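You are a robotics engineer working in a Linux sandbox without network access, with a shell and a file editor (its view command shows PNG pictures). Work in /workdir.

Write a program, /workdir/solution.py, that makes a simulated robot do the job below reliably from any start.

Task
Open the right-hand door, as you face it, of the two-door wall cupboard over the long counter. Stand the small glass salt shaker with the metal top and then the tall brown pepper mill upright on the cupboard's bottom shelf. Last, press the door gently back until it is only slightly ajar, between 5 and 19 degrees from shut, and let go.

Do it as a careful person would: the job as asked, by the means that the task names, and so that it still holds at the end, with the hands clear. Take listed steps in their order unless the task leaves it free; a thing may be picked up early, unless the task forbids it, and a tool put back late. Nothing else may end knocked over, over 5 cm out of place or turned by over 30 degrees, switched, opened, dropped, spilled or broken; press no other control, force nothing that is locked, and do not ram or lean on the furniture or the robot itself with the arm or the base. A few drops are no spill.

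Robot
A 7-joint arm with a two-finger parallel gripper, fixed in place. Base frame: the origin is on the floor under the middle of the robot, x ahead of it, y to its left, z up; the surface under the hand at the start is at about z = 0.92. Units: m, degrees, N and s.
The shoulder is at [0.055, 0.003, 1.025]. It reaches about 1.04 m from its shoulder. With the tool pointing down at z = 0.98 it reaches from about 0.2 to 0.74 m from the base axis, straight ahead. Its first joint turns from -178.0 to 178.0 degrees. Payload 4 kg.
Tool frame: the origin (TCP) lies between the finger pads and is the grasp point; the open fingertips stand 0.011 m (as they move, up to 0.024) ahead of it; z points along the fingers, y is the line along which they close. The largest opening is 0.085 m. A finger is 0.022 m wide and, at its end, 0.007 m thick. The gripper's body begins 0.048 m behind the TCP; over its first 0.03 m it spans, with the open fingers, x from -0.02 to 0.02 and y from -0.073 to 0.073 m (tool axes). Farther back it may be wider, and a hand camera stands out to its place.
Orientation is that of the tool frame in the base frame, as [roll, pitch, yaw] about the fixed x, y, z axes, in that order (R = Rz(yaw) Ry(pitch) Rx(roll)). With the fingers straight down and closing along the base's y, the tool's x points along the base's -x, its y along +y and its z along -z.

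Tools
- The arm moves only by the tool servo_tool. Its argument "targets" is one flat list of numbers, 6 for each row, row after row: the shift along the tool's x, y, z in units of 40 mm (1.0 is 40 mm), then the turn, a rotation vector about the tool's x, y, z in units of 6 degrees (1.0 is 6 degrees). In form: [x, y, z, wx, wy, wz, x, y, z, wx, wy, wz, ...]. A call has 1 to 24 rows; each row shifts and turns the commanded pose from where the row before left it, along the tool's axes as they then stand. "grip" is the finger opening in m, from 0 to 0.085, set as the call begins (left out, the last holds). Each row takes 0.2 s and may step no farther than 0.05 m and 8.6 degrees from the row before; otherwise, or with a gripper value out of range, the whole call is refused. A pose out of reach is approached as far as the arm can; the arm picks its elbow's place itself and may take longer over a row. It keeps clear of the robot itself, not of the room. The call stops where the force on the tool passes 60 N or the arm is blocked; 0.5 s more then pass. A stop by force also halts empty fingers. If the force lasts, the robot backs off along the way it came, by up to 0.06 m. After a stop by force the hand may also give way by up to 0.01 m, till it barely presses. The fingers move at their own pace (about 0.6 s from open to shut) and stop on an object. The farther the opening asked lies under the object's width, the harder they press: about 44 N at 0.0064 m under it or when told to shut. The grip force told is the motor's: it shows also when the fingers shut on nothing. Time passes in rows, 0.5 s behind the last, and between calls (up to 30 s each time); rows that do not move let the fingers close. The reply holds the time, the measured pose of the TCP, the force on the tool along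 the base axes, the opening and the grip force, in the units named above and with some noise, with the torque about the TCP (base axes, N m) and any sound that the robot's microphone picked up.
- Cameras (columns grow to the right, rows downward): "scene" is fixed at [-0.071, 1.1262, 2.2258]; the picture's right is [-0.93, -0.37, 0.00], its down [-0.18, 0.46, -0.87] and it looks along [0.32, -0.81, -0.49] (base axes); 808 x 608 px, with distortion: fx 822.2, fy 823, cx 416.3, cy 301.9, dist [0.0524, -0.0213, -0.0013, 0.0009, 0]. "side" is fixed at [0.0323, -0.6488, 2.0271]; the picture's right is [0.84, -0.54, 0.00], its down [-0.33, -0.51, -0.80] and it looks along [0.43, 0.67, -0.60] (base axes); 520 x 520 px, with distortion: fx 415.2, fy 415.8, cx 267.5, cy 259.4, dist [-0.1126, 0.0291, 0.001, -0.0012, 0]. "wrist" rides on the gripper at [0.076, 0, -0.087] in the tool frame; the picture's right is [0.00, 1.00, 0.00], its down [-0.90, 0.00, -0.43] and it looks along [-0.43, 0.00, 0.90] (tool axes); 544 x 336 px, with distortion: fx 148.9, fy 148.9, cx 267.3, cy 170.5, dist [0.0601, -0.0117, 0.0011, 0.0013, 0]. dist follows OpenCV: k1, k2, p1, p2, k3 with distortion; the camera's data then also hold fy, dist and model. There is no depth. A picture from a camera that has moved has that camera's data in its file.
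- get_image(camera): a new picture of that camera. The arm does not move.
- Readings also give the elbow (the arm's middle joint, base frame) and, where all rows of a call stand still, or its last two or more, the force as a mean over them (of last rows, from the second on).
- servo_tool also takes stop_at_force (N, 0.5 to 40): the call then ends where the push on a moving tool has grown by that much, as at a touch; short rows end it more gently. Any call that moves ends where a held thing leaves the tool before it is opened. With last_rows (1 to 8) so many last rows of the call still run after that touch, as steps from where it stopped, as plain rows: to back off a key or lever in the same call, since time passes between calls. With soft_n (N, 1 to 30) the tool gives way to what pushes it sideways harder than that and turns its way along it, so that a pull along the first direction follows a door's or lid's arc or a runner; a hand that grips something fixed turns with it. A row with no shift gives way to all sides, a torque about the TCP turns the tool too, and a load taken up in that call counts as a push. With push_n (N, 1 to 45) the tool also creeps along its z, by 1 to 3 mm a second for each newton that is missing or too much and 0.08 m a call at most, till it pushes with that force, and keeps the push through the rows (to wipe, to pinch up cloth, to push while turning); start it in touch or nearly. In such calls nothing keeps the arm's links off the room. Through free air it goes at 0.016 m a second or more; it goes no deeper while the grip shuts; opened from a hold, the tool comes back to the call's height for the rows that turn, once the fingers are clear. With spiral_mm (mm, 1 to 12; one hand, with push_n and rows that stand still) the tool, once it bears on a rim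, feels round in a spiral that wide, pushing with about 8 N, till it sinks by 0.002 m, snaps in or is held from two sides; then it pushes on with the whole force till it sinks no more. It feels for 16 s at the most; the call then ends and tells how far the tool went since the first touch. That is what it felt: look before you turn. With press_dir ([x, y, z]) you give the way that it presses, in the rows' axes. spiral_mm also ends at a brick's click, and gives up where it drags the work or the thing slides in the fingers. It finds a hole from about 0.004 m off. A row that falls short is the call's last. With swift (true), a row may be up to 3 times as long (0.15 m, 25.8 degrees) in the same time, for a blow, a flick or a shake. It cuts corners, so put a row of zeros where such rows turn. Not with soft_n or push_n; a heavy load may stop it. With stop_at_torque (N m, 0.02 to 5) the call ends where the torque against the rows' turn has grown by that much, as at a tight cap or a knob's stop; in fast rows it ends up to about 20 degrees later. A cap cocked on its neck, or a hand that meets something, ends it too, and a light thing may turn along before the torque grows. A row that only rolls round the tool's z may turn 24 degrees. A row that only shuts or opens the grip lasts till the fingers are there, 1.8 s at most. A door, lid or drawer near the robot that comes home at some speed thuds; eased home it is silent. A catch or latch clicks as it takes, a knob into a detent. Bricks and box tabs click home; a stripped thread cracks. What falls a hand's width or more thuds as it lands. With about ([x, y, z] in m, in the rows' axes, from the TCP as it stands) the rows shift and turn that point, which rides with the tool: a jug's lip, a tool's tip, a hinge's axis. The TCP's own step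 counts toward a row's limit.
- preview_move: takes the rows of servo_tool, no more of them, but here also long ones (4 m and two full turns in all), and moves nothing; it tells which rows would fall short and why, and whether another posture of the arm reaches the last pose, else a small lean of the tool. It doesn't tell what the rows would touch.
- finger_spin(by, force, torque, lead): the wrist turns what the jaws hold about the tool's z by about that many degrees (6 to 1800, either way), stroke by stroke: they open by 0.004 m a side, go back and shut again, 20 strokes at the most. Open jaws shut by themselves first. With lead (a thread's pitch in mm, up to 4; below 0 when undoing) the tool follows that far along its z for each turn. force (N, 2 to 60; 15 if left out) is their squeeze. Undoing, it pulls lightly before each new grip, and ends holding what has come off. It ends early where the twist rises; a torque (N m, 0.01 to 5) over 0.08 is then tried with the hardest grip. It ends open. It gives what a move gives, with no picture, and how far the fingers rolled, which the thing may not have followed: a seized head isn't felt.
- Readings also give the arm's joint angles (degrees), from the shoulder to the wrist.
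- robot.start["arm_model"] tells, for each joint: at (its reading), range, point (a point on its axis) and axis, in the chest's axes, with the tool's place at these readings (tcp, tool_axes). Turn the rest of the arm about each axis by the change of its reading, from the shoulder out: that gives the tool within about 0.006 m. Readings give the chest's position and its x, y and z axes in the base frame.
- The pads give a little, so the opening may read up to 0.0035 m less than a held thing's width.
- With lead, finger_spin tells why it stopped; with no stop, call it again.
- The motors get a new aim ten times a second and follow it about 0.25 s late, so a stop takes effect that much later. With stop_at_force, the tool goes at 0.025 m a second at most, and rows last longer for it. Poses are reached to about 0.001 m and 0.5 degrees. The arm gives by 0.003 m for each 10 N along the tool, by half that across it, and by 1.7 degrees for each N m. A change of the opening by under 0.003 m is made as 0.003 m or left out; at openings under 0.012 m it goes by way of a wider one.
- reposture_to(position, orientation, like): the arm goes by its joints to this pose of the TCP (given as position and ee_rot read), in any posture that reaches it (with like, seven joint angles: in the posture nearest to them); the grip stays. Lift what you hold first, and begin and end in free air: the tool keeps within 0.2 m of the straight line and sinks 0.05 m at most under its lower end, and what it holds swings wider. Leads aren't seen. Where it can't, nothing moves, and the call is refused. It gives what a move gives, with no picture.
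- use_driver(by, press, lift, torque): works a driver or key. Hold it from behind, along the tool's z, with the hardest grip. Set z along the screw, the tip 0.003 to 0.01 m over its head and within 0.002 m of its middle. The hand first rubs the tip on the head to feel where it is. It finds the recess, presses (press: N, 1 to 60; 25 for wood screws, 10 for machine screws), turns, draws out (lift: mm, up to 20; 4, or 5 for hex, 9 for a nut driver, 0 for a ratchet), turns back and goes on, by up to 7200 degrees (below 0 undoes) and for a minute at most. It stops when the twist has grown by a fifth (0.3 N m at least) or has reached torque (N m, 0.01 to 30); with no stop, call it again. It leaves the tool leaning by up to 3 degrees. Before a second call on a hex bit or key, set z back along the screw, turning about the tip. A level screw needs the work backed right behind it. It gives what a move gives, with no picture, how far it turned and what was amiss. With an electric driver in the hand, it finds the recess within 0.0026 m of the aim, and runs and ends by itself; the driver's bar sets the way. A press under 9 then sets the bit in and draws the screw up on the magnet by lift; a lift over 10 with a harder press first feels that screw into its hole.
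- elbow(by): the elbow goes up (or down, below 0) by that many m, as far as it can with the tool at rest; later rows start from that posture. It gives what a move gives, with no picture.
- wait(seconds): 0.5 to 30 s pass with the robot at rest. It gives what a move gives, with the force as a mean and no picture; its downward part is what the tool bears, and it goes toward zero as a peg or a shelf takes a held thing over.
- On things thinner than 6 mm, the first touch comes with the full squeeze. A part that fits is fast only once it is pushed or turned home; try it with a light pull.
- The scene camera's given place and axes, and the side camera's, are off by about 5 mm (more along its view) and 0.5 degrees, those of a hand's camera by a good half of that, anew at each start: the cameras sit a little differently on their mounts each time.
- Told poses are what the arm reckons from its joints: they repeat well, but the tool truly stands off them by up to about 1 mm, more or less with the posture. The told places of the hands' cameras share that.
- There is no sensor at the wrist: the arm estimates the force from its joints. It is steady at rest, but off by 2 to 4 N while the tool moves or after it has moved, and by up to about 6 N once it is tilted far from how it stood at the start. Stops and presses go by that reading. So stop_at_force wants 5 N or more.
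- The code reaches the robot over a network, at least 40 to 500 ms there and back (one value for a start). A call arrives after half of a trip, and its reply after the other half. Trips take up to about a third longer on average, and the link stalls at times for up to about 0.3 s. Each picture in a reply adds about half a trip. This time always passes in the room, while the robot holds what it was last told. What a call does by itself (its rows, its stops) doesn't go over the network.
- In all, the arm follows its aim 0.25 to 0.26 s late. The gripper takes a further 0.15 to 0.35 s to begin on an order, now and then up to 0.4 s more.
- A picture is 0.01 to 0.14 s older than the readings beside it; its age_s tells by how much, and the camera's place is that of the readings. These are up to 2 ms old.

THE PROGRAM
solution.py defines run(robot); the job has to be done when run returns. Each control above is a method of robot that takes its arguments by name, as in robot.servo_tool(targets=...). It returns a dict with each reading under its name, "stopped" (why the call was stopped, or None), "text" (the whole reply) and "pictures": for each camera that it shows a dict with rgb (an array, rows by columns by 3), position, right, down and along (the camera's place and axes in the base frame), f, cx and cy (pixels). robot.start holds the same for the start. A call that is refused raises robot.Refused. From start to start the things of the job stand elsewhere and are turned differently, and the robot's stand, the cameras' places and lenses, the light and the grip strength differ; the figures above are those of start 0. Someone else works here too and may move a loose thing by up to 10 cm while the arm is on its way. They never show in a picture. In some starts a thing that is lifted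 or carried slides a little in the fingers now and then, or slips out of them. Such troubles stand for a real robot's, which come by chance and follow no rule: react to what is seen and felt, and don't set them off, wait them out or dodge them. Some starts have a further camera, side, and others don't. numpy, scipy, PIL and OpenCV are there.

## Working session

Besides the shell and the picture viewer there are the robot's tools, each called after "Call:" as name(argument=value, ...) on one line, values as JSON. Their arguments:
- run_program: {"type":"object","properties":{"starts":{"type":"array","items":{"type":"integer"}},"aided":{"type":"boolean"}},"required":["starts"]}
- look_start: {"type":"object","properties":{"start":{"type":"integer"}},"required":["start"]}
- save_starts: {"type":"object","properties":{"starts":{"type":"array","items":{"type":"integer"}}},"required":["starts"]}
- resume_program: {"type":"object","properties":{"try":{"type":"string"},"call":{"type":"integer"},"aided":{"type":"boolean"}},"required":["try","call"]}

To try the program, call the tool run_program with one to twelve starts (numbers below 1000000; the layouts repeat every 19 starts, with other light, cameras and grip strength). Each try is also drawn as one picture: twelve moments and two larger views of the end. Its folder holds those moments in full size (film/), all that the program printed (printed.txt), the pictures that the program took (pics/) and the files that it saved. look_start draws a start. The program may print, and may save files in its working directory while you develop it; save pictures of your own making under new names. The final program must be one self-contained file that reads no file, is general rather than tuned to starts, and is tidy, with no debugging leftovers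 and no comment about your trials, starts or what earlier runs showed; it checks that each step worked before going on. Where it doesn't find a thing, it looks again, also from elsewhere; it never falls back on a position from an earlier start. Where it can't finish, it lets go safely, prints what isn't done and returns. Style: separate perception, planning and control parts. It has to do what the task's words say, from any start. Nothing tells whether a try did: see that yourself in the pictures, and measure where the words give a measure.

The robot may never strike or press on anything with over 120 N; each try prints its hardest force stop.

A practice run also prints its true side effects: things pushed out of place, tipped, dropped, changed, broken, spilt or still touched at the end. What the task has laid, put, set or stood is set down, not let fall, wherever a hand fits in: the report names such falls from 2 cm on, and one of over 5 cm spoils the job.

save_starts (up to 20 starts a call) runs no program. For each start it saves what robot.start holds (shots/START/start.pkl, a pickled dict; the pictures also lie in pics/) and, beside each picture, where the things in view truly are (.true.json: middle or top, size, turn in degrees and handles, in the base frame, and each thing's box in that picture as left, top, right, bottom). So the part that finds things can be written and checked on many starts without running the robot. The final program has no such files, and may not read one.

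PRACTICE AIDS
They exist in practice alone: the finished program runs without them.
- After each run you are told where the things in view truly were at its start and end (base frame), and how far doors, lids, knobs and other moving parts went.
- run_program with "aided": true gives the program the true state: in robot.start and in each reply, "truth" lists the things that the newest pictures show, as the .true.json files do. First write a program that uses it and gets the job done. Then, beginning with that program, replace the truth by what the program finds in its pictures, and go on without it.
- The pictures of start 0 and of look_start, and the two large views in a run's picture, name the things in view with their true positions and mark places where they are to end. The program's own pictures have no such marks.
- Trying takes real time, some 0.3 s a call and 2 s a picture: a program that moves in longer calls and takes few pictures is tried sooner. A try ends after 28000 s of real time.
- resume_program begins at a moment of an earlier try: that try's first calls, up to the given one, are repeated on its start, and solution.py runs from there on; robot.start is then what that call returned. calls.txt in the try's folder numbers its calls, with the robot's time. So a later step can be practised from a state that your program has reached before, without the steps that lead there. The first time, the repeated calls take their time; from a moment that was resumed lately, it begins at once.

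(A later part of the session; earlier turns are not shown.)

```bash
cd /workdir && ls && wc -l src/* && cat src/a_shapes.py
```

```text
aid_job.py
cam.py
dv.py
ex1.py
exlib.py
exp0.py
exp1.py
kin.py
mont.py
o1.txt
o2.txt
old_c_planning.txt
old_d_control.txt
p1.py
p10.py
p11.py
p12.py
p13.py
p2.py
p3.py
p4.py
p5.py
p6.py
p7.py
p8.py
p9.py
pev.py
pics
plan0.py
rows0.pkl
rows1.pkl
runs
shots
solution.py
src
start0
summ.py
t1.py
t10.py
t11.py
t12.py
t13.py
t14.py
t15.py
t2.py
t3.py
t4.py
t5.py
t6.py
t7.py
t8.py
t9.py
v
  239 src/a_shapes.py
  343 src/b_perception.py
  596 src/c_planning.py
   91 src/d_control.py
 1269 total
"""Put the salt shaker and the pepper mill away in the wall cupboard and leave its door ajar.

The file has five parts: the shapes of things, perception, planning, control and the job itself.
Lengths are in metres and angles in radians. A pose is [x, y, z, yaw, dip] in the base frame: the
hand with its camera on top and its fingers closing level, heading along yaw and pointing dip below
the horizontal. The kitchen frame has its origin on the floor under the right door's hinge, x into
the cupboard and y along the shut doors; where it lies is found from the pictures.
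"""
import warnings
from dataclasses import dataclass, field, replace

import cv2
import numpy as np
from scipy import ndimage, optimize, sparse, spatial
from scipy.spatial.transform import Rotation

DEG = np.pi / 180
UP = np.array([0.0, 0.0, 1.0])


class Trouble(Exception):
    """A step could not be done."""


# ======================================================================================
# Shapes
# ======================================================================================

COUNTER_Z = 0.92
COUNTER_FRONT = -0.438
COUNTER_ENDS = (-0.65, 0.87)
CLUTTER_FRONT = -0.14           # behind this line the counter holds the cooking things
SHELF_Z = 1.478
DOOR_WIDTH, DOOR_THICKNESS = 0.397, 0.018
DOOR_BOTTOM, DOOR_TOP = 1.46, 2.178
CUPBOARD_WIDTH = 0.797
HANDLE_XY = (-0.038, 0.362)     # axis of the upright bar, on the shut door
HANDLE_ENDS = (1.49, 1.65)
HANDLE_RADIUS = 0.006

FULL_GAP = 0.085


@dataclass(frozen=True)
class Item:
    """A round thing to put away."""
    name: str
    height: float
    radius: float
    grip_height: float
    grip_width: float
    dips: tuple                 # dips of the hand that suit it, the best first
    hover: float                # height over the shelf at which it is carried in


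SALT = Item("salt shaker", 0.088, 0.021, 0.052, 0.040, (14 * DEG, 8 * DEG, 3 * DEG, 22 * DEG), 0.022)
PEPPER = Item("pepper mill", 0.180, 0.028, 0.085, 0.050, (2 * DEG, -3 * DEG, 8 * DEG), 0.018)


def turned(points, angle):
    """Points turned about the z axis."""
    x, y, z = np.moveaxis(np.asarray(points, float), -1, 0)
    c, s = np.cos(angle), np.sin(angle)
    return np.stack(np.broadcast_arrays(c * x - s * y, s * x + c * y, z), -1)


def vectors(*parts):
    """Numbers and arrays joined along a new last axis."""
    return np.stack(np.broadcast_arrays(*parts), -1).astype(float)


@dataclass(frozen=True)
class Kitchen:
    """Where the kitchen frame lies in the base frame."""
    x: float
    y: float
    yaw: float

    def to_base(self, points):
        return turned(points, self.yaw) + [self.x, self.y, 0.0]

    def from_base(self, points):
        return turned(np.asarray(points, float) - [self.x, self.y, 0.0], -self.yaw)

    def pose(self, points, yaw, dip):
        """The hand pose at a kitchen point, with a heading in the kitchen frame."""
        return vectors(*np.moveaxis(self.to_base(points), -1, 0), yaw + self.yaw, dip)


def pose_axes(poses):
    """The tool's x, y and z axes as the columns of a matrix."""
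    yaw, dip = poses[..., 3], poses[..., 4]
    ahead = vectors(np.cos(yaw) * np.cos(dip), np.sin(yaw) * np.cos(dip), -np.sin(dip))
    across = vectors(np.sin(yaw), -np.cos(yaw), 0.0)
    return np.stack([np.cross(across, ahead), across, ahead], -1)


def shifted(poses, back=0.0, up=0.0):
    """Poses drawn back level along their heading, and raised."""
    yaw = poses[..., 3]
    return poses + vectors(-back * np.cos(yaw), -back * np.sin(yaw), up, 0.0, 0.0)


@dataclass(frozen=True)
class Hand:
    """The fingers' opening and what they hold."""
    gap: float = FULL_GAP
    item: Item = None
    dip: float = 0.0            # dip at which the item stands upright
    drop: float = 0.0           # how far its foot lies below the TCP


@dataclass(frozen=True)
class Spot:
    """Where an item is: the middle of its foot, and the direction from there to its top."""
    foot: np.ndarray
    axis: np.ndarray = field(default_factory=lambda: UP)

    @property
    def upright(self):
        return self.axis[2] > 0.9

    def point(self, height):
        return self.foot + height * self.axis


@dataclass(frozen=True)
class Room:
    """What is known of the surroundings."""
    kitchen: Kitchen
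    door: float = 0.0
    spots: dict = field(default_factory=dict)   # Item -> Spot, in the base frame
    clutter: float = CLUTTER_FRONT

    def with_item(self, item, spot):
        return replace(self, spots={**self.spots, item: spot})

    def without(self, item):
        return replace(self, spots={other: spot for other, spot in self.spots.items() if other != item})


class Arm:
    """Kinematics of the arm, for many postures at once."""

    def __init__(self, start):
        model = start["arm_model"]
        chest, origin = np.array(start["chest axes"]), np.array(start["chest position"])
        self.rest = np.radians(model["at"])
        self.limits = np.radians(model["range"])
        self.points = np.array(model["point"]) @ chest + origin
        self.axes = np.array(model["axis"]) @ chest
        self.axes /= np.linalg.norm(self.axes, axis=1, keepdims=True)
        self.tcp = np.array(model["tcp"]) @ chest + origin
        self.tool = Rotation.from_matrix((np.array(model["tool_axes"]) @ chest).T).as_matrix()
        self.skew = np.cross(np.eye(3), self.axes[:, None])

    def forward(self, q):
        """The TCP, the tool's axes, and a point on and the direction of each joint's axis."""
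        turn = np.broadcast_to(np.eye(3), q.shape[:-1] + (3, 3))
        shift = np.zeros(q.shape[:-1] + (3,))
        points, axes = [], []
        for j, skew in enumerate(self.skew):
            points.append(turn @ self.points[j] + shift)
            axes.append(turn @ self.axes[j])
            angle = (q[..., j] - self.rest[j])[..., None, None]
            turn = turn @ (np.eye(3) + np.sin(angle) * skew + (1 - np.cos(angle)) * (skew @ skew))
            shift = points[j] - turn @ self.points[j]
        return turn @ self.tcp + shift, turn @ self.tool, np.stack(points, -2), np.stack(axes, -2)

    @staticmethod
    def _rates(links):
        """How fast each joint shifts and turns the tool."""
        tcp, _, points, axes = links
        return np.concatenate([np.cross(axes, tcp[:, None] - points), axes], -1)

    def solve(self, q, poses, steps):
        """Reach the poses with the least joint motion, as the servo does.

        Returns the postures, their links, the error left, and how far they are from singular ones.
        """
        wanted = pose_axes(poses)
        for step in range(steps + 1):
            links = self.forward(q)
            rest = wanted @ links[1].swapaxes(1, 2)
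            twist = (rest - rest.swapaxes(1, 2))[:, (2, 0, 1), (1, 2, 0)]
            twist /= np.sqrt(np.maximum(1.0 + np.trace(rest, axis1=1, axis2=2), 1e-6))[:, None]
            error, rates = np.hstack([poses[:, :3] - links[0], twist]), self._rates(links)
            gram = rates.swapaxes(1, 2) @ rates + 1e-5 * np.eye(6)
            if step < steps:
                change = (rates @ np.linalg.solve(gram, error[..., None]))[..., 0]
                change /= np.maximum(1.0, np.abs(change).max(1, keepdims=True) / 0.6)
                q = np.clip(q + change, *self.limits.T)
        return q, links, np.linalg.norm(error, axis=1), np.sqrt(np.linalg.eigvalsh(gram)[:, 0])

    def swivel(self, q):
        """The elbow's height, the joint motion that raises it with the tool at rest, and how fast."""
        links = self.forward(q)
        points, axes = links[2:]
        direction = np.linalg.qr(self._rates(links), mode="complete")[0][..., 6]
        rate = (np.cross(axes[:, :3], points[:, 3:4] - points[:, :3])[..., 2] * direction[:, :3]).sum(1)
        return points[:, 3, 2], direction * np.sign(rate)[:, None], np.abs(rate)

    def slack(self, q):
        """The smallest distance of a joint from the end of its range."""
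        return np.minimum(q - self.limits[:, 0], self.limits[:, 1] - q).min(-1)


class Body:
    """The arm, the hand and its load as a set of balls."""

    ARM_RADII = (0.058, 0.056, 0.058, 0.06, 0.06, 0.058, 0.052, 0.05, 0.05, 0.048, 0.048)
    FINGERS = slice(11, 17)

    def __init__(self, hand):
        half = hand.gap / 2
        advance = np.sqrt(0.0575 ** 2 - (half - 0.0055) ** 2) - 0.044
        finger = [(half + 0.002, advance + 0.002, 0.011), (half + 0.004, advance - 0.018, 0.012),
                  (half + 0.017, advance - 0.040, 0.015), (0.04 + 0.4 * half, -0.058, 0.016),
                  (0.056, -0.08, 0.016)]
        balls = [(0.0, side * y, z, r) for y, z, r in finger for side in (1, -1)]
        balls += [(0.0, 0.0, -0.08, 0.035), (0.0, 0.0, -0.12, 0.039), (0.0, 0.0, -0.165, 0.039),
                  (0.0, 0.0, -0.21, 0.04), (0.0, 0.0, -0.255, 0.05), (-0.035, 0.0, -0.1, 0.023),
                  (0.076, 0.0, -0.095, 0.026), (0.055, 0.025, -0.148, 0.027), (0.055, -0.025, -0.148, 0.027)]
        if hand.item:
            up, r = np.array([np.cos(hand.dip), 0.0, -np.sin(hand.dip)]), hand.item.radius
            balls += [(*(h - hand.drop) * up, r) for h in np.linspace(r, hand.item.height - r, 5)]
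        self.on_tool = np.array(balls)[:, :3]
        self.radii = np.r_[self.ARM_RADII, np.array(balls)[:, 3]]

    def centres(self, links):
        tcp, tool, points, axes = links
        shoulder, elbow, wrist = points[:, 1:2], points[:, 3:4], points[:, 5:6]
        both = np.array([[1.0], [-1.0]])
        return np.concatenate([
            shoulder + np.array([[0.3], [0.55], [0.8]]) * (elbow - shoulder),
            elbow + 0.025 * both * axes[:, 3:4],
            elbow + np.array([[0.22], [0.42], [0.62], [0.8]]) * (wrist - elbow),
            wrist + 0.022 * both * axes[:, 5:6],
            tcp[:, None] + self.on_tool @ tool.swapaxes(1, 2)], 1)
```

```bash
cd /workdir && cat src/b_perception.py
```

```text
# ======================================================================================
# Perception
# ======================================================================================

class Picture:
    """A camera's picture, made ready for matching outlines against it."""

    FINE, COARSE = 0.8, 1.8         # widths in pixels at which edges are looked for

    def __init__(self, data, centres, radii):
        """The balls given stand for the robot; what lies behind them is left out."""
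        self.position = np.array(data["position"], float)
        self.axes = np.array([data["right"], data["down"], data["along"]], float)
        self.focal = np.array([data["f"], data.get("fy", data["f"])])
        self.centre = np.array([data["cx"], data["cy"]])
        height, width = data["rgb"].shape[:2]
        matrix = np.array([[self.focal[0], 0, self.centre[0]], [0, self.focal[1], self.centre[1]], [0, 0, 1]])
        maps = cv2.initUndistortRectifyMap(matrix, np.array(data.get("dist", np.zeros(5)), float), None, matrix,
                                           (width, height), cv2.CV_32FC1)
        rgb = cv2.remap(data["rgb"], *maps, cv2.INTER_CUBIC, borderMode=cv2.BORDER_REPLICATE)
        red, green, blue = cv2.split(np.log(rgb.astype(np.float32) + 10))
        light, warmth, greenness = (red + green + blue) / 3, red - (green + blue) / 2, green - (red + blue) / 2
        reach = self._free_reach(width, height, centres, radii)
        reach[(maps[0] < 1) | (maps[0] > width - 2) | (maps[1] < 1) | (maps[1] > height - 2)] = 0
        self.colours = cv2.merge([cv2.GaussianBlur(layer, (0, 0), 1.0) for layer in (light, warmth, greenness)] + [reach])
        self.edges = {scale: cv2.merge([*self._edge_field([light, 1.5 * warmth], scale), reach])
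                      for scale in (self.FINE, self.COARSE)}

    def _free_reach(self, width, height, centres, radii):
        """How far the camera sees at each pixel before it meets the robot."""
        pixels = np.stack(np.meshgrid(np.arange(1.5, width, 4), np.arange(1.5, height, 4)), -1)
        rays = np.concatenate([(pixels - self.centre) / self.focal, np.ones(pixels.shape[:2] + (1,))], -1) @ self.axes
        rays /= np.linalg.norm(rays, axis=-1, keepdims=True)
        offsets = centres - self.position
        along, outside = rays @ offsets.T, (offsets ** 2).sum(1) - radii ** 2
        reach = np.where((along > 0) & (along ** 2 > outside) & (outside > 0), along, 9.0).min(-1)
        return cv2.resize(reach.astype(np.float32), (width, height), interpolation=cv2.INTER_NEAREST)

    @staticmethod
    def _edge_field(layers, scale):
        """Each pixel's edge as a vector at twice its direction, as long as the edge stands out nearby."""
        xx = yy = xy = 0.0
        for layer in layers:
            down, right = np.gradient(cv2.GaussianBlur(layer, (0, 0), scale) * scale)
            xx, yy, xy = xx + right * right, yy + down * down, xy + right * down
        xx, yy, xy = (cv2.GaussianBlur(layer, (0, 0), 1.1 * scale) for layer in (xx, yy, xy))
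        norm = xx + yy + 1.5 * cv2.GaussianBlur(xx + yy, (0, 0), 4 * scale) + 0.008 ** 2
        return (yy - xx) / norm, -2 * xy / norm

    def _sample(self, layers, points):
        """The layers at the points, 0 where these are hidden; whether they are seen; their slopes to the camera."""
        local = (points - self.position) @ self.axes.T
        slopes = local[..., :2] / np.maximum(local[..., 2:], 1e-3)
        pixels = np.clip(slopes * self.focal + self.centre, -9, 9999).reshape(-1, 2).astype(np.float32)
        rows = np.pad(pixels, ((0, -len(pixels) % 512), (0, 0))).reshape(-1, 512, 2)
        values = cv2.remap(layers, rows, None, cv2.INTER_LINEAR).reshape(-1, layers.shape[2])[:len(pixels)]
        values = values.reshape(local.shape[:-1] + (-1,))
        seen = (local[..., 2] > 0.01) & (values[..., -1] ** 2 > (local * local).sum(-1))
        return values[..., :-1] * seen[..., None], seen, slopes

    def colour(self, points):
        """Light, warmth and greenness at the points, and whether they are seen."""
        return self._sample(self.colours, points)[:2]

    def alignment(self, points, tangents, scale):
        """How well an edge runs through each point along its tangent, from -1 to 1, and whether it is seen."""
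        edges, seen, slopes = self._sample(self.edges[scale], points)
        local = tangents @ self.axes.T
        right, down = np.moveaxis(local[..., :2] - slopes * local[..., 2:], -1, 0)
        both = right * right + down * down + 1e-12
        return (edges[..., 0] * (right * right - down * down) + edges[..., 1] * 2 * right * down) / both, seen


def unit(vector):
    return vector / (np.linalg.norm(vector, axis=-1, keepdims=True) + 1e-12)


def lattice(*axes):
    """All combinations of the values, one to a row."""
    return np.stack(np.meshgrid(*axes, indexing="ij"), -1).reshape(-1, len(axes))


def in_batches(score, guesses, size=2000):
    return np.concatenate([score(guesses[k:k + size]) for k in range(0, len(guesses), size)])


def peaks(guesses, scores, apart, count):
    """The best guesses, each farther than apart from the better ones in one of its values."""
    scores, kept = scores.copy(), []
    while len(kept) < count and np.isfinite(scores).any():
        kept.append(guesses[scores.argmax()])
        scores[(np.abs(guesses - kept[-1]) <= apart).all(1)] = -np.inf
    return kept


def climb(score, guess, steps, rounds=4):
    """The best guess near the given one, and its score, by ever finer lattices."""
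    offsets = lattice(*[np.unique(np.arange(-2, 3) * step) for step in steps])
    for _ in range(rounds):
        scores = score(guess + offsets)
        guess, offsets = guess + offsets[scores.argmax()], offsets / 2
    return guess, scores.max()


def search(score, guesses, apart, steps, count=5):
    """The best fit and its score: the guesses are sifted by coarse edges, the best improved by fine ones."""
    scores = in_batches(lambda batch: score(batch, Picture.COARSE), guesses)
    return max((climb(lambda batch: score(batch, Picture.FINE), guess, steps)
                for guess in peaks(guesses, scores, apart, count)), key=lambda fit: fit[1])


def strokes(*lines):
    """Points along straight lines, each given by its ends and a count, and the tangents there."""
    points = [np.linspace(first, last, count) for first, last, count in lines]
    tangents = [np.tile(unit(np.subtract(last, first)), (count, 1)) for first, last, count in lines]
    return np.concatenate(points), np.concatenate(tangents)


class CupboardFinder:
    """Finds the kitchen frame and the door's angle by the edges of the counter and the cupboard.

    A guess is the hinge's x and y, the yaw, and a rise that makes up for the camera's error.
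    """

    FRAME, SEEN_TOP = 0.071, 2.0    # width of the doors' frames; height up to which edges are used

    @classmethod
    def _door_score(cls, picture, hinges, yaws, mirrored, scale):
        """The match of a door that runs from each hinge along the y axis, turned by the yaw."""
        flip = np.array([1.0, -1.0 if mirrored else 1.0, 1.0])
        low, rail, top, inner = DOOR_BOTTOM, DOOR_BOTTOM + cls.FRAME, cls.SEEN_TOP, DOOR_WIDTH - cls.FRAME
        points, tangents = strokes(
            ((0, 0.01, low), (0, DOOR_WIDTH - 0.01, low), 16), ((0, cls.FRAME, rail), (0, inner, rail), 10),
            ((0, 0, low), (0, 0, top), 16), ((0, DOOR_WIDTH, low), (0, DOOR_WIDTH, top), 16),
            ((0, cls.FRAME, rail), (0, cls.FRAME, top), 10), ((0, inner, rail), (0, inner, top), 10))
        hinges, yaws = hinges[:, None], yaws[:, None]
        face = picture.alignment(hinges + turned(points * flip, yaws), turned(tangents * flip, yaws), scale)[0]
        return np.hstack([face, cls._bar_score(picture, hinges + turned([*HANDLE_XY, 0.0] * flip, yaws), scale)]).mean(1)

    @staticmethod
    def _bar_score(picture, feet, scale):
        """The match of points on both flanks of a handle's bar."""
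        aside = HANDLE_RADIUS * unit(np.cross(feet - picture.position, UP))
        bar = feet + np.linspace(*HANDLE_ENDS, 14)[1:-1, None] * UP
        return picture.alignment(np.hstack([bar + aside, bar - aside]), UP, scale)[0]

    @classmethod
    def _score(cls, pictures, guesses, scale):
        hinges, yaws = guesses[:, (0, 1, 3)], guesses[:, 2]
        others = hinges + turned([0.0, CUPBOARD_WIDTH, 0.0], yaws)
        return sum(cls._door_score(picture, origins, yaws, mirrored, scale) / 2
                   for picture in pictures for origins, mirrored in ((hinges, False), (others, True)))

    @staticmethod
    def _rim_score(pictures, points, inward):
        """How well the green counter's rim runs through the points."""
        total = 0.0
        for picture in pictures:
            (on, seen_on), (off, seen_off) = picture.colour(points + 0.012 * inward), picture.colour(points - 0.012 * inward)
            greener = np.clip((on[..., 2] - off[..., 2]) / 0.06, -1, 1) * (seen_on & seen_off)
            total += (greener * np.maximum(picture.alignment(points, np.cross(inward, UP), Picture.COARSE)[0], 0)).mean(1)
        return total

    @classmethod
    def _counter_fronts(cls, pictures):
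        """Lines that may be the counter's front edge: the yaw, and the distance from the base axis."""
        def score(lines):
            points = turned(vectors(lines[:, 1:], np.linspace(-0.8, 0.8, 60), COUNTER_Z), lines[:, :1])
            return cls._rim_score(pictures, points, turned([1.0, 0.0, 0.0], lines[:, :1]))
        lines = lattice(np.arange(-90, 90) * DEG, np.arange(0.05, 0.6, 0.008))
        return peaks(lines, in_batches(score, lines), (6 * DEG, 0.04), 3)

    @classmethod
    def kitchen(cls, pictures):
        """The kitchen frame, looked for everywhere, and how well it matches."""
        right, left = ((COUNTER_FRONT, y, COUNTER_Z) for y in COUNTER_ENDS)
        rim, along = strokes((np.add(left, (0.25, 0, 0)), left, 10), (left, right, 50), (right, np.add(right, (0.25, 0, 0)), 10))

        def score(guesses, scale):
            origins, yaws = guesses[:, None, (0, 1, 3)], guesses[:, 2:3]
            return (cls._score(pictures, guesses, scale)
                    + cls._rim_score(pictures, origins + turned(rim, yaws), turned(np.cross(UP, along), yaws)))
        guesses = np.vstack([lattice(distance - COUNTER_FRONT + np.arange(-3, 4) * 0.008, np.arange(-0.9, 0.5, 0.01),
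                                     yaw + np.arange(-2, 3) * DEG, [0.0])
                             for yaw, distance in cls._counter_fronts(pictures)])
        guesses[:, :2] = turned(guesses[:, :3], guesses[:, 2])[:, :2]
        guess, match = search(score, guesses, (0.015, 0.015, 5 * DEG, 1.0), (0.004, 0.004, 0.5 * DEG, 0.0))
        return Kitchen(*guess[:3]), match

    @classmethod
    def refined(cls, picture, kitchen, spread):
        """The kitchen frame from a close look at the shut doors, and how well it matches."""
        shifts = np.arange(-spread, spread + 0.001, 0.008)
        guesses = lattice(kitchen.x + shifts, kitchen.y + shifts, kitchen.yaw + np.arange(-2, 3) * DEG, (-0.004, 0.0, 0.004))
        guess, match = search(lambda batch, scale: cls._score([picture], batch, scale), guesses,
                              (0.015, 0.015, 5 * DEG, 1.0), (0.003, 0.003, 0.4 * DEG, 0.002))
        # The handle's place is seen well, the yaw no better than it was known before.
        yaw = (guess[2] + kitchen.yaw) / 2
        hinge = Kitchen(*guess[:3]).to_base([*HANDLE_XY, 0.0]) - turned([*HANDLE_XY, 0.0], yaw)
        return Kitchen(*hinge[:2], yaw), match

    @classmethod
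    def door(cls, pictures, kitchen):
        """The right door's angle, and how well it matches."""
        def score(angles, scale):
            hinges = np.tile([kitchen.x, kitchen.y, 0.0], (len(angles), 1))
            return sum(cls._door_score(picture, hinges, kitchen.yaw + angles, False, scale) for picture in pictures)
        angles = np.arange(-1, 112, 0.25) * DEG
        scores = (score(angles, Picture.FINE) + score(angles, Picture.COARSE)) / 2
        return angles[scores.argmax()], scores.max()


def mount_error(picture, tcp, tool):
    """How far the hand's camera sits from its told place, in the tool frame, by the open finger pads."""
    y, out, tip, root = FULL_GAP / 2, FULL_GAP / 2 + 0.007, 0.0095, -0.028
    points, tangents = strokes(
        ((0.011, y + 0.001, tip), (0.011, out - 0.001, tip), 8), ((0.009, y, tip), (-0.009, y, tip), 10),
        ((-0.011, y, tip - 0.002), (-0.011, y, root + 0.004), 12), ((0.011, out, tip - 0.001), (0.011, out, tip - 0.009), 6),
        ((0.011, y+0.0005, tip - 0.003), (0.011, y+0.0005, root + 0.002), 6), ((0.011, y + 0.002, root), (0.011, out - 0.001, root), 4))
    points, tangents = (np.vstack([values, values * [1, -1, 1]]) for values in (points, tangents))

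    def score(errors, scale):
        return picture.alignment(tcp + (points - errors[:, None]) @ tool.T, tangents @ tool.T, scale)[0].mean(1)
    return search(score, lattice(*[np.arange(-8, 9) * 0.0015] * 3), 0.003, (0.001,) * 3)


@dataclass(frozen=True)
class Look:
    """How an item shows in pictures."""
    profile: tuple              # heights and radii up its side, as far as the rounded top
    rounding: float             # radius of the top's edge
    knob: tuple                 # height and radius of the metal ball on top
    body: tuple                 # heights between which it has its own colour
    warmer: float               # how much redder than the counter that colour is
    browner: tuple              # how much browner it is: too little, fitting from and to, too much
    droop: float                # how far its top hangs when it lies


LOOKS = {SALT: Look(((0.005, 0.0182), (0.05, 0.0163), (0.074, 0.0165)), 0.013, (0.075, 0.0145), (0.012, 0.042),
                    0.1, (-0.3, -0.1, 0.26, 0.4), 3.5 * DEG),
         PEPPER: Look(((0.002, 0.028), (0.06, 0.0255), (0.12, 0.0228), (0.155, 0.0237)), 0.012, (0.175, 0.006), (0.02, 0.15),
                      0.25, (0.1, 0.33, 0.8, 1.1), 1.6 * DEG)}


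class ItemFinder:
    """Finds a round item by its outline and its colour. Each search returns a Spot and its match."""

    def __init__(self, item):
        self.item, self.look = item, LOOKS[item]
        heights, radii = np.transpose(self.look.profile)
        self.heights = np.linspace(heights[0], heights[-1], 12)[:, None]
        self.radii = np.interp(self.heights, heights, radii)
        self.slopes = np.gradient(self.radii[:, 0], self.heights[:, 0])[:, None]

    def outline(self, feet, axes, camera):
        """Points and tangents of the two flanks, the foot, the top and the knob as a camera sees them."""
        feet, axes = feet[:, None], axes[:, None]
        level = ((camera - feet) * axes).sum(-1, keepdims=True)
        towards = camera - feet - level * axes
        distance = np.linalg.norm(towards, axis=-1, keepdims=True) + 1e-6
        towards = towards / distance
        aside = np.cross(axes, towards)
        cosines = np.clip((self.radii + self.slopes * (level - self.heights)) / distance, -0.9, 0.9)
        parts = []
        for side in (1, -1):
            outward = cosines * towards + side * np.sqrt(1 - cosines ** 2) * aside
            parts.append((feet + self.heights * axes + self.radii * outward, axes + self.slopes * outward))
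        angles = np.linspace(-60, 60, 7)[:, None] * DEG
        outward = np.cos(angles) * np.sign(level) * towards + np.sin(angles) * aside
        parts.append((feet + self.heights[0] * axes + self.radii[0] * outward, np.cross(axes, outward)))
        for height, ring, radius, turns in ((self.heights[-1], self.radii[-1] - self.look.rounding, self.look.rounding, angles),
                                            (self.look.knob[0], 0.0, self.look.knob[1], 2.6 * angles)):
            view = unit(feet + height * axes - camera)
            normals = np.cos(turns) * np.cross(aside, view) + np.sin(turns) * aside
            outward = unit(normals - (normals * axes).sum(-1, keepdims=True) * axes)
            parts.append((feet + height * axes + ring * outward + radius * normals, np.cross(normals, view)))
        return parts

    def _edge_score(self, picture, feet, axes, scale):
        one, other, foot, top, knob = (picture.alignment(*part, scale)[0].mean(1)
                                       for part in self.outline(feet, axes, picture.position))
        return 0.17 * (one + other + np.minimum(one, other) + foot + top) + 0.15 * knob

    def _colour_score(self, picture, feet, axes):
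        """How well the item's colour stands out from the counter on all four sides, and its metal glints."""
        feet, axes, radius = feet[:, None], axes[:, None], self.item.radius
        view = unit(feet + self.item.height / 2 * axes - picture.position)
        aside = unit(np.cross(view, axes))
        along, across = np.cross(aside, view), np.linspace(-0.4, 0.4, 4)[:, None] * radius * aside
        body = feet + np.linspace(*self.look.body, 4)[:, None] * axes
        top = feet + self.heights[-1] * axes + across
        inside, seen_inside = picture.colour(np.stack([body + 0.35 * radius * aside, body - 0.35 * radius * aside, body, top]))
        beside, seen_beside = picture.colour(np.stack([body + 1.6 * radius * aside, body - 1.6 * radius * aside,
                                                       feet + across - 1.5 * radius * along, top + 1.5 * radius * along]))
        lighter, warmer, _ = np.moveaxis(inside - beside, -1, 0)
        fit = np.minimum(np.clip(warmer / self.look.warmer, -1, 1),
                         np.interp(warmer - 0.15 * lighter, self.look.browner, (-1, 1, 1, -1)))
        sides = (fit * (seen_inside & seen_beside)).mean(2)
        order = np.arange(0.5, 16)[:, None]
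        spiral = 0.8 * np.sqrt(order / 16) * (np.cos(2.4 * order) * aside + np.sin(2.4 * order) * along)
        knob, seen = picture.colour(feet + self.look.knob[0] * axes + self.look.knob[1] * spiral)
        glint = np.clip((knob[..., 0].std(1) - 0.06) / 0.12, 0, 1) * seen.all(1)
        return 0.5 * sides.mean(0) + 0.15 * sides.min(0) + 0.35 * glint * np.clip(2 * sides.mean(0), 0, 1)

    def _search(self, picture, place, guesses, apart, steps, colour, count=4):
        """place turns guesses into feet and axes; colour is the weight given to the colour."""
        def score(batch, scale):
            placed = place(batch)
            return self._edge_score(picture, *placed, scale) + colour * self._colour_score(picture, *placed)
        if colour and len(guesses) > 4000:
            guesses = guesses[np.argsort(-in_batches(lambda batch: self._colour_score(picture, *place(batch)), guesses))[:4000]]
        guess, match = search(score, guesses, apart, steps, count)
        return Spot(*(values[0] for values in place(guess[None]))), match

    def standing(self, picture, kitchen, area, level=COUNTER_Z):
        """Upright in an area of the kitchen frame, given as the ranges of x and y."""
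        def place(guesses):
            return kitchen.to_base(vectors(*guesses.T, level)), np.tile(UP, (len(guesses), 1))
        guesses = lattice(*(np.arange(low, high + 0.001, 0.006) for low, high in area))
        return self._search(picture, place, guesses, 0.02, (0.003, 0.003), 0.4 if level == COUNTER_Z else 0.0)

    def lying(self, picture, kitchen, area):
        """On its side on the counter, with its middle in the area."""
        def place(guesses):
            axes = turned([np.cos(self.look.droop), 0.0, -np.sin(self.look.droop)], guesses[:, 2] + kitchen.yaw)
            below = kitchen.to_base(vectors(*guesses.T[:2], COUNTER_Z + self.item.radius))
            return below - axes * [1.0, 1.0, 0.0] * self.item.height / 2, axes
        guesses = lattice(*(np.arange(low, high + 0.001, 0.008) for low, high in area), np.arange(0, 360, 10) * DEG)
        return self._search(picture, place, guesses, (0.03, 0.03, 60 * DEG), (0.003, 0.003, 3 * DEG), 0.4, 8)

    def held(self, picture, tcp, tool, hand):
        """How far the foot of the item between the fingers hangs below the TCP, and the match."""
        axis = np.cos(hand.dip) * tool[:, 0] - np.sin(hand.dip) * tool[:, 2]

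        def score(guesses, scale):
            feet = tcp - guesses[:, :1] * axis + guesses[:, 1:] * np.cross(axis, tool[:, 1])
            return (self._edge_score(picture, feet, np.tile(axis, (len(feet), 1)), scale)
                    - 0.04 * (guesses[:, 1] / 0.005) ** 2)
        guesses = lattice(np.arange(hand.drop - 0.006, self.item.height - 0.008, 0.001), np.arange(-2, 3) * 0.002)
        guess, match = search(score, guesses, (0.005, 0.01), (0.0005, 0.001))
        return guess[0], match
```

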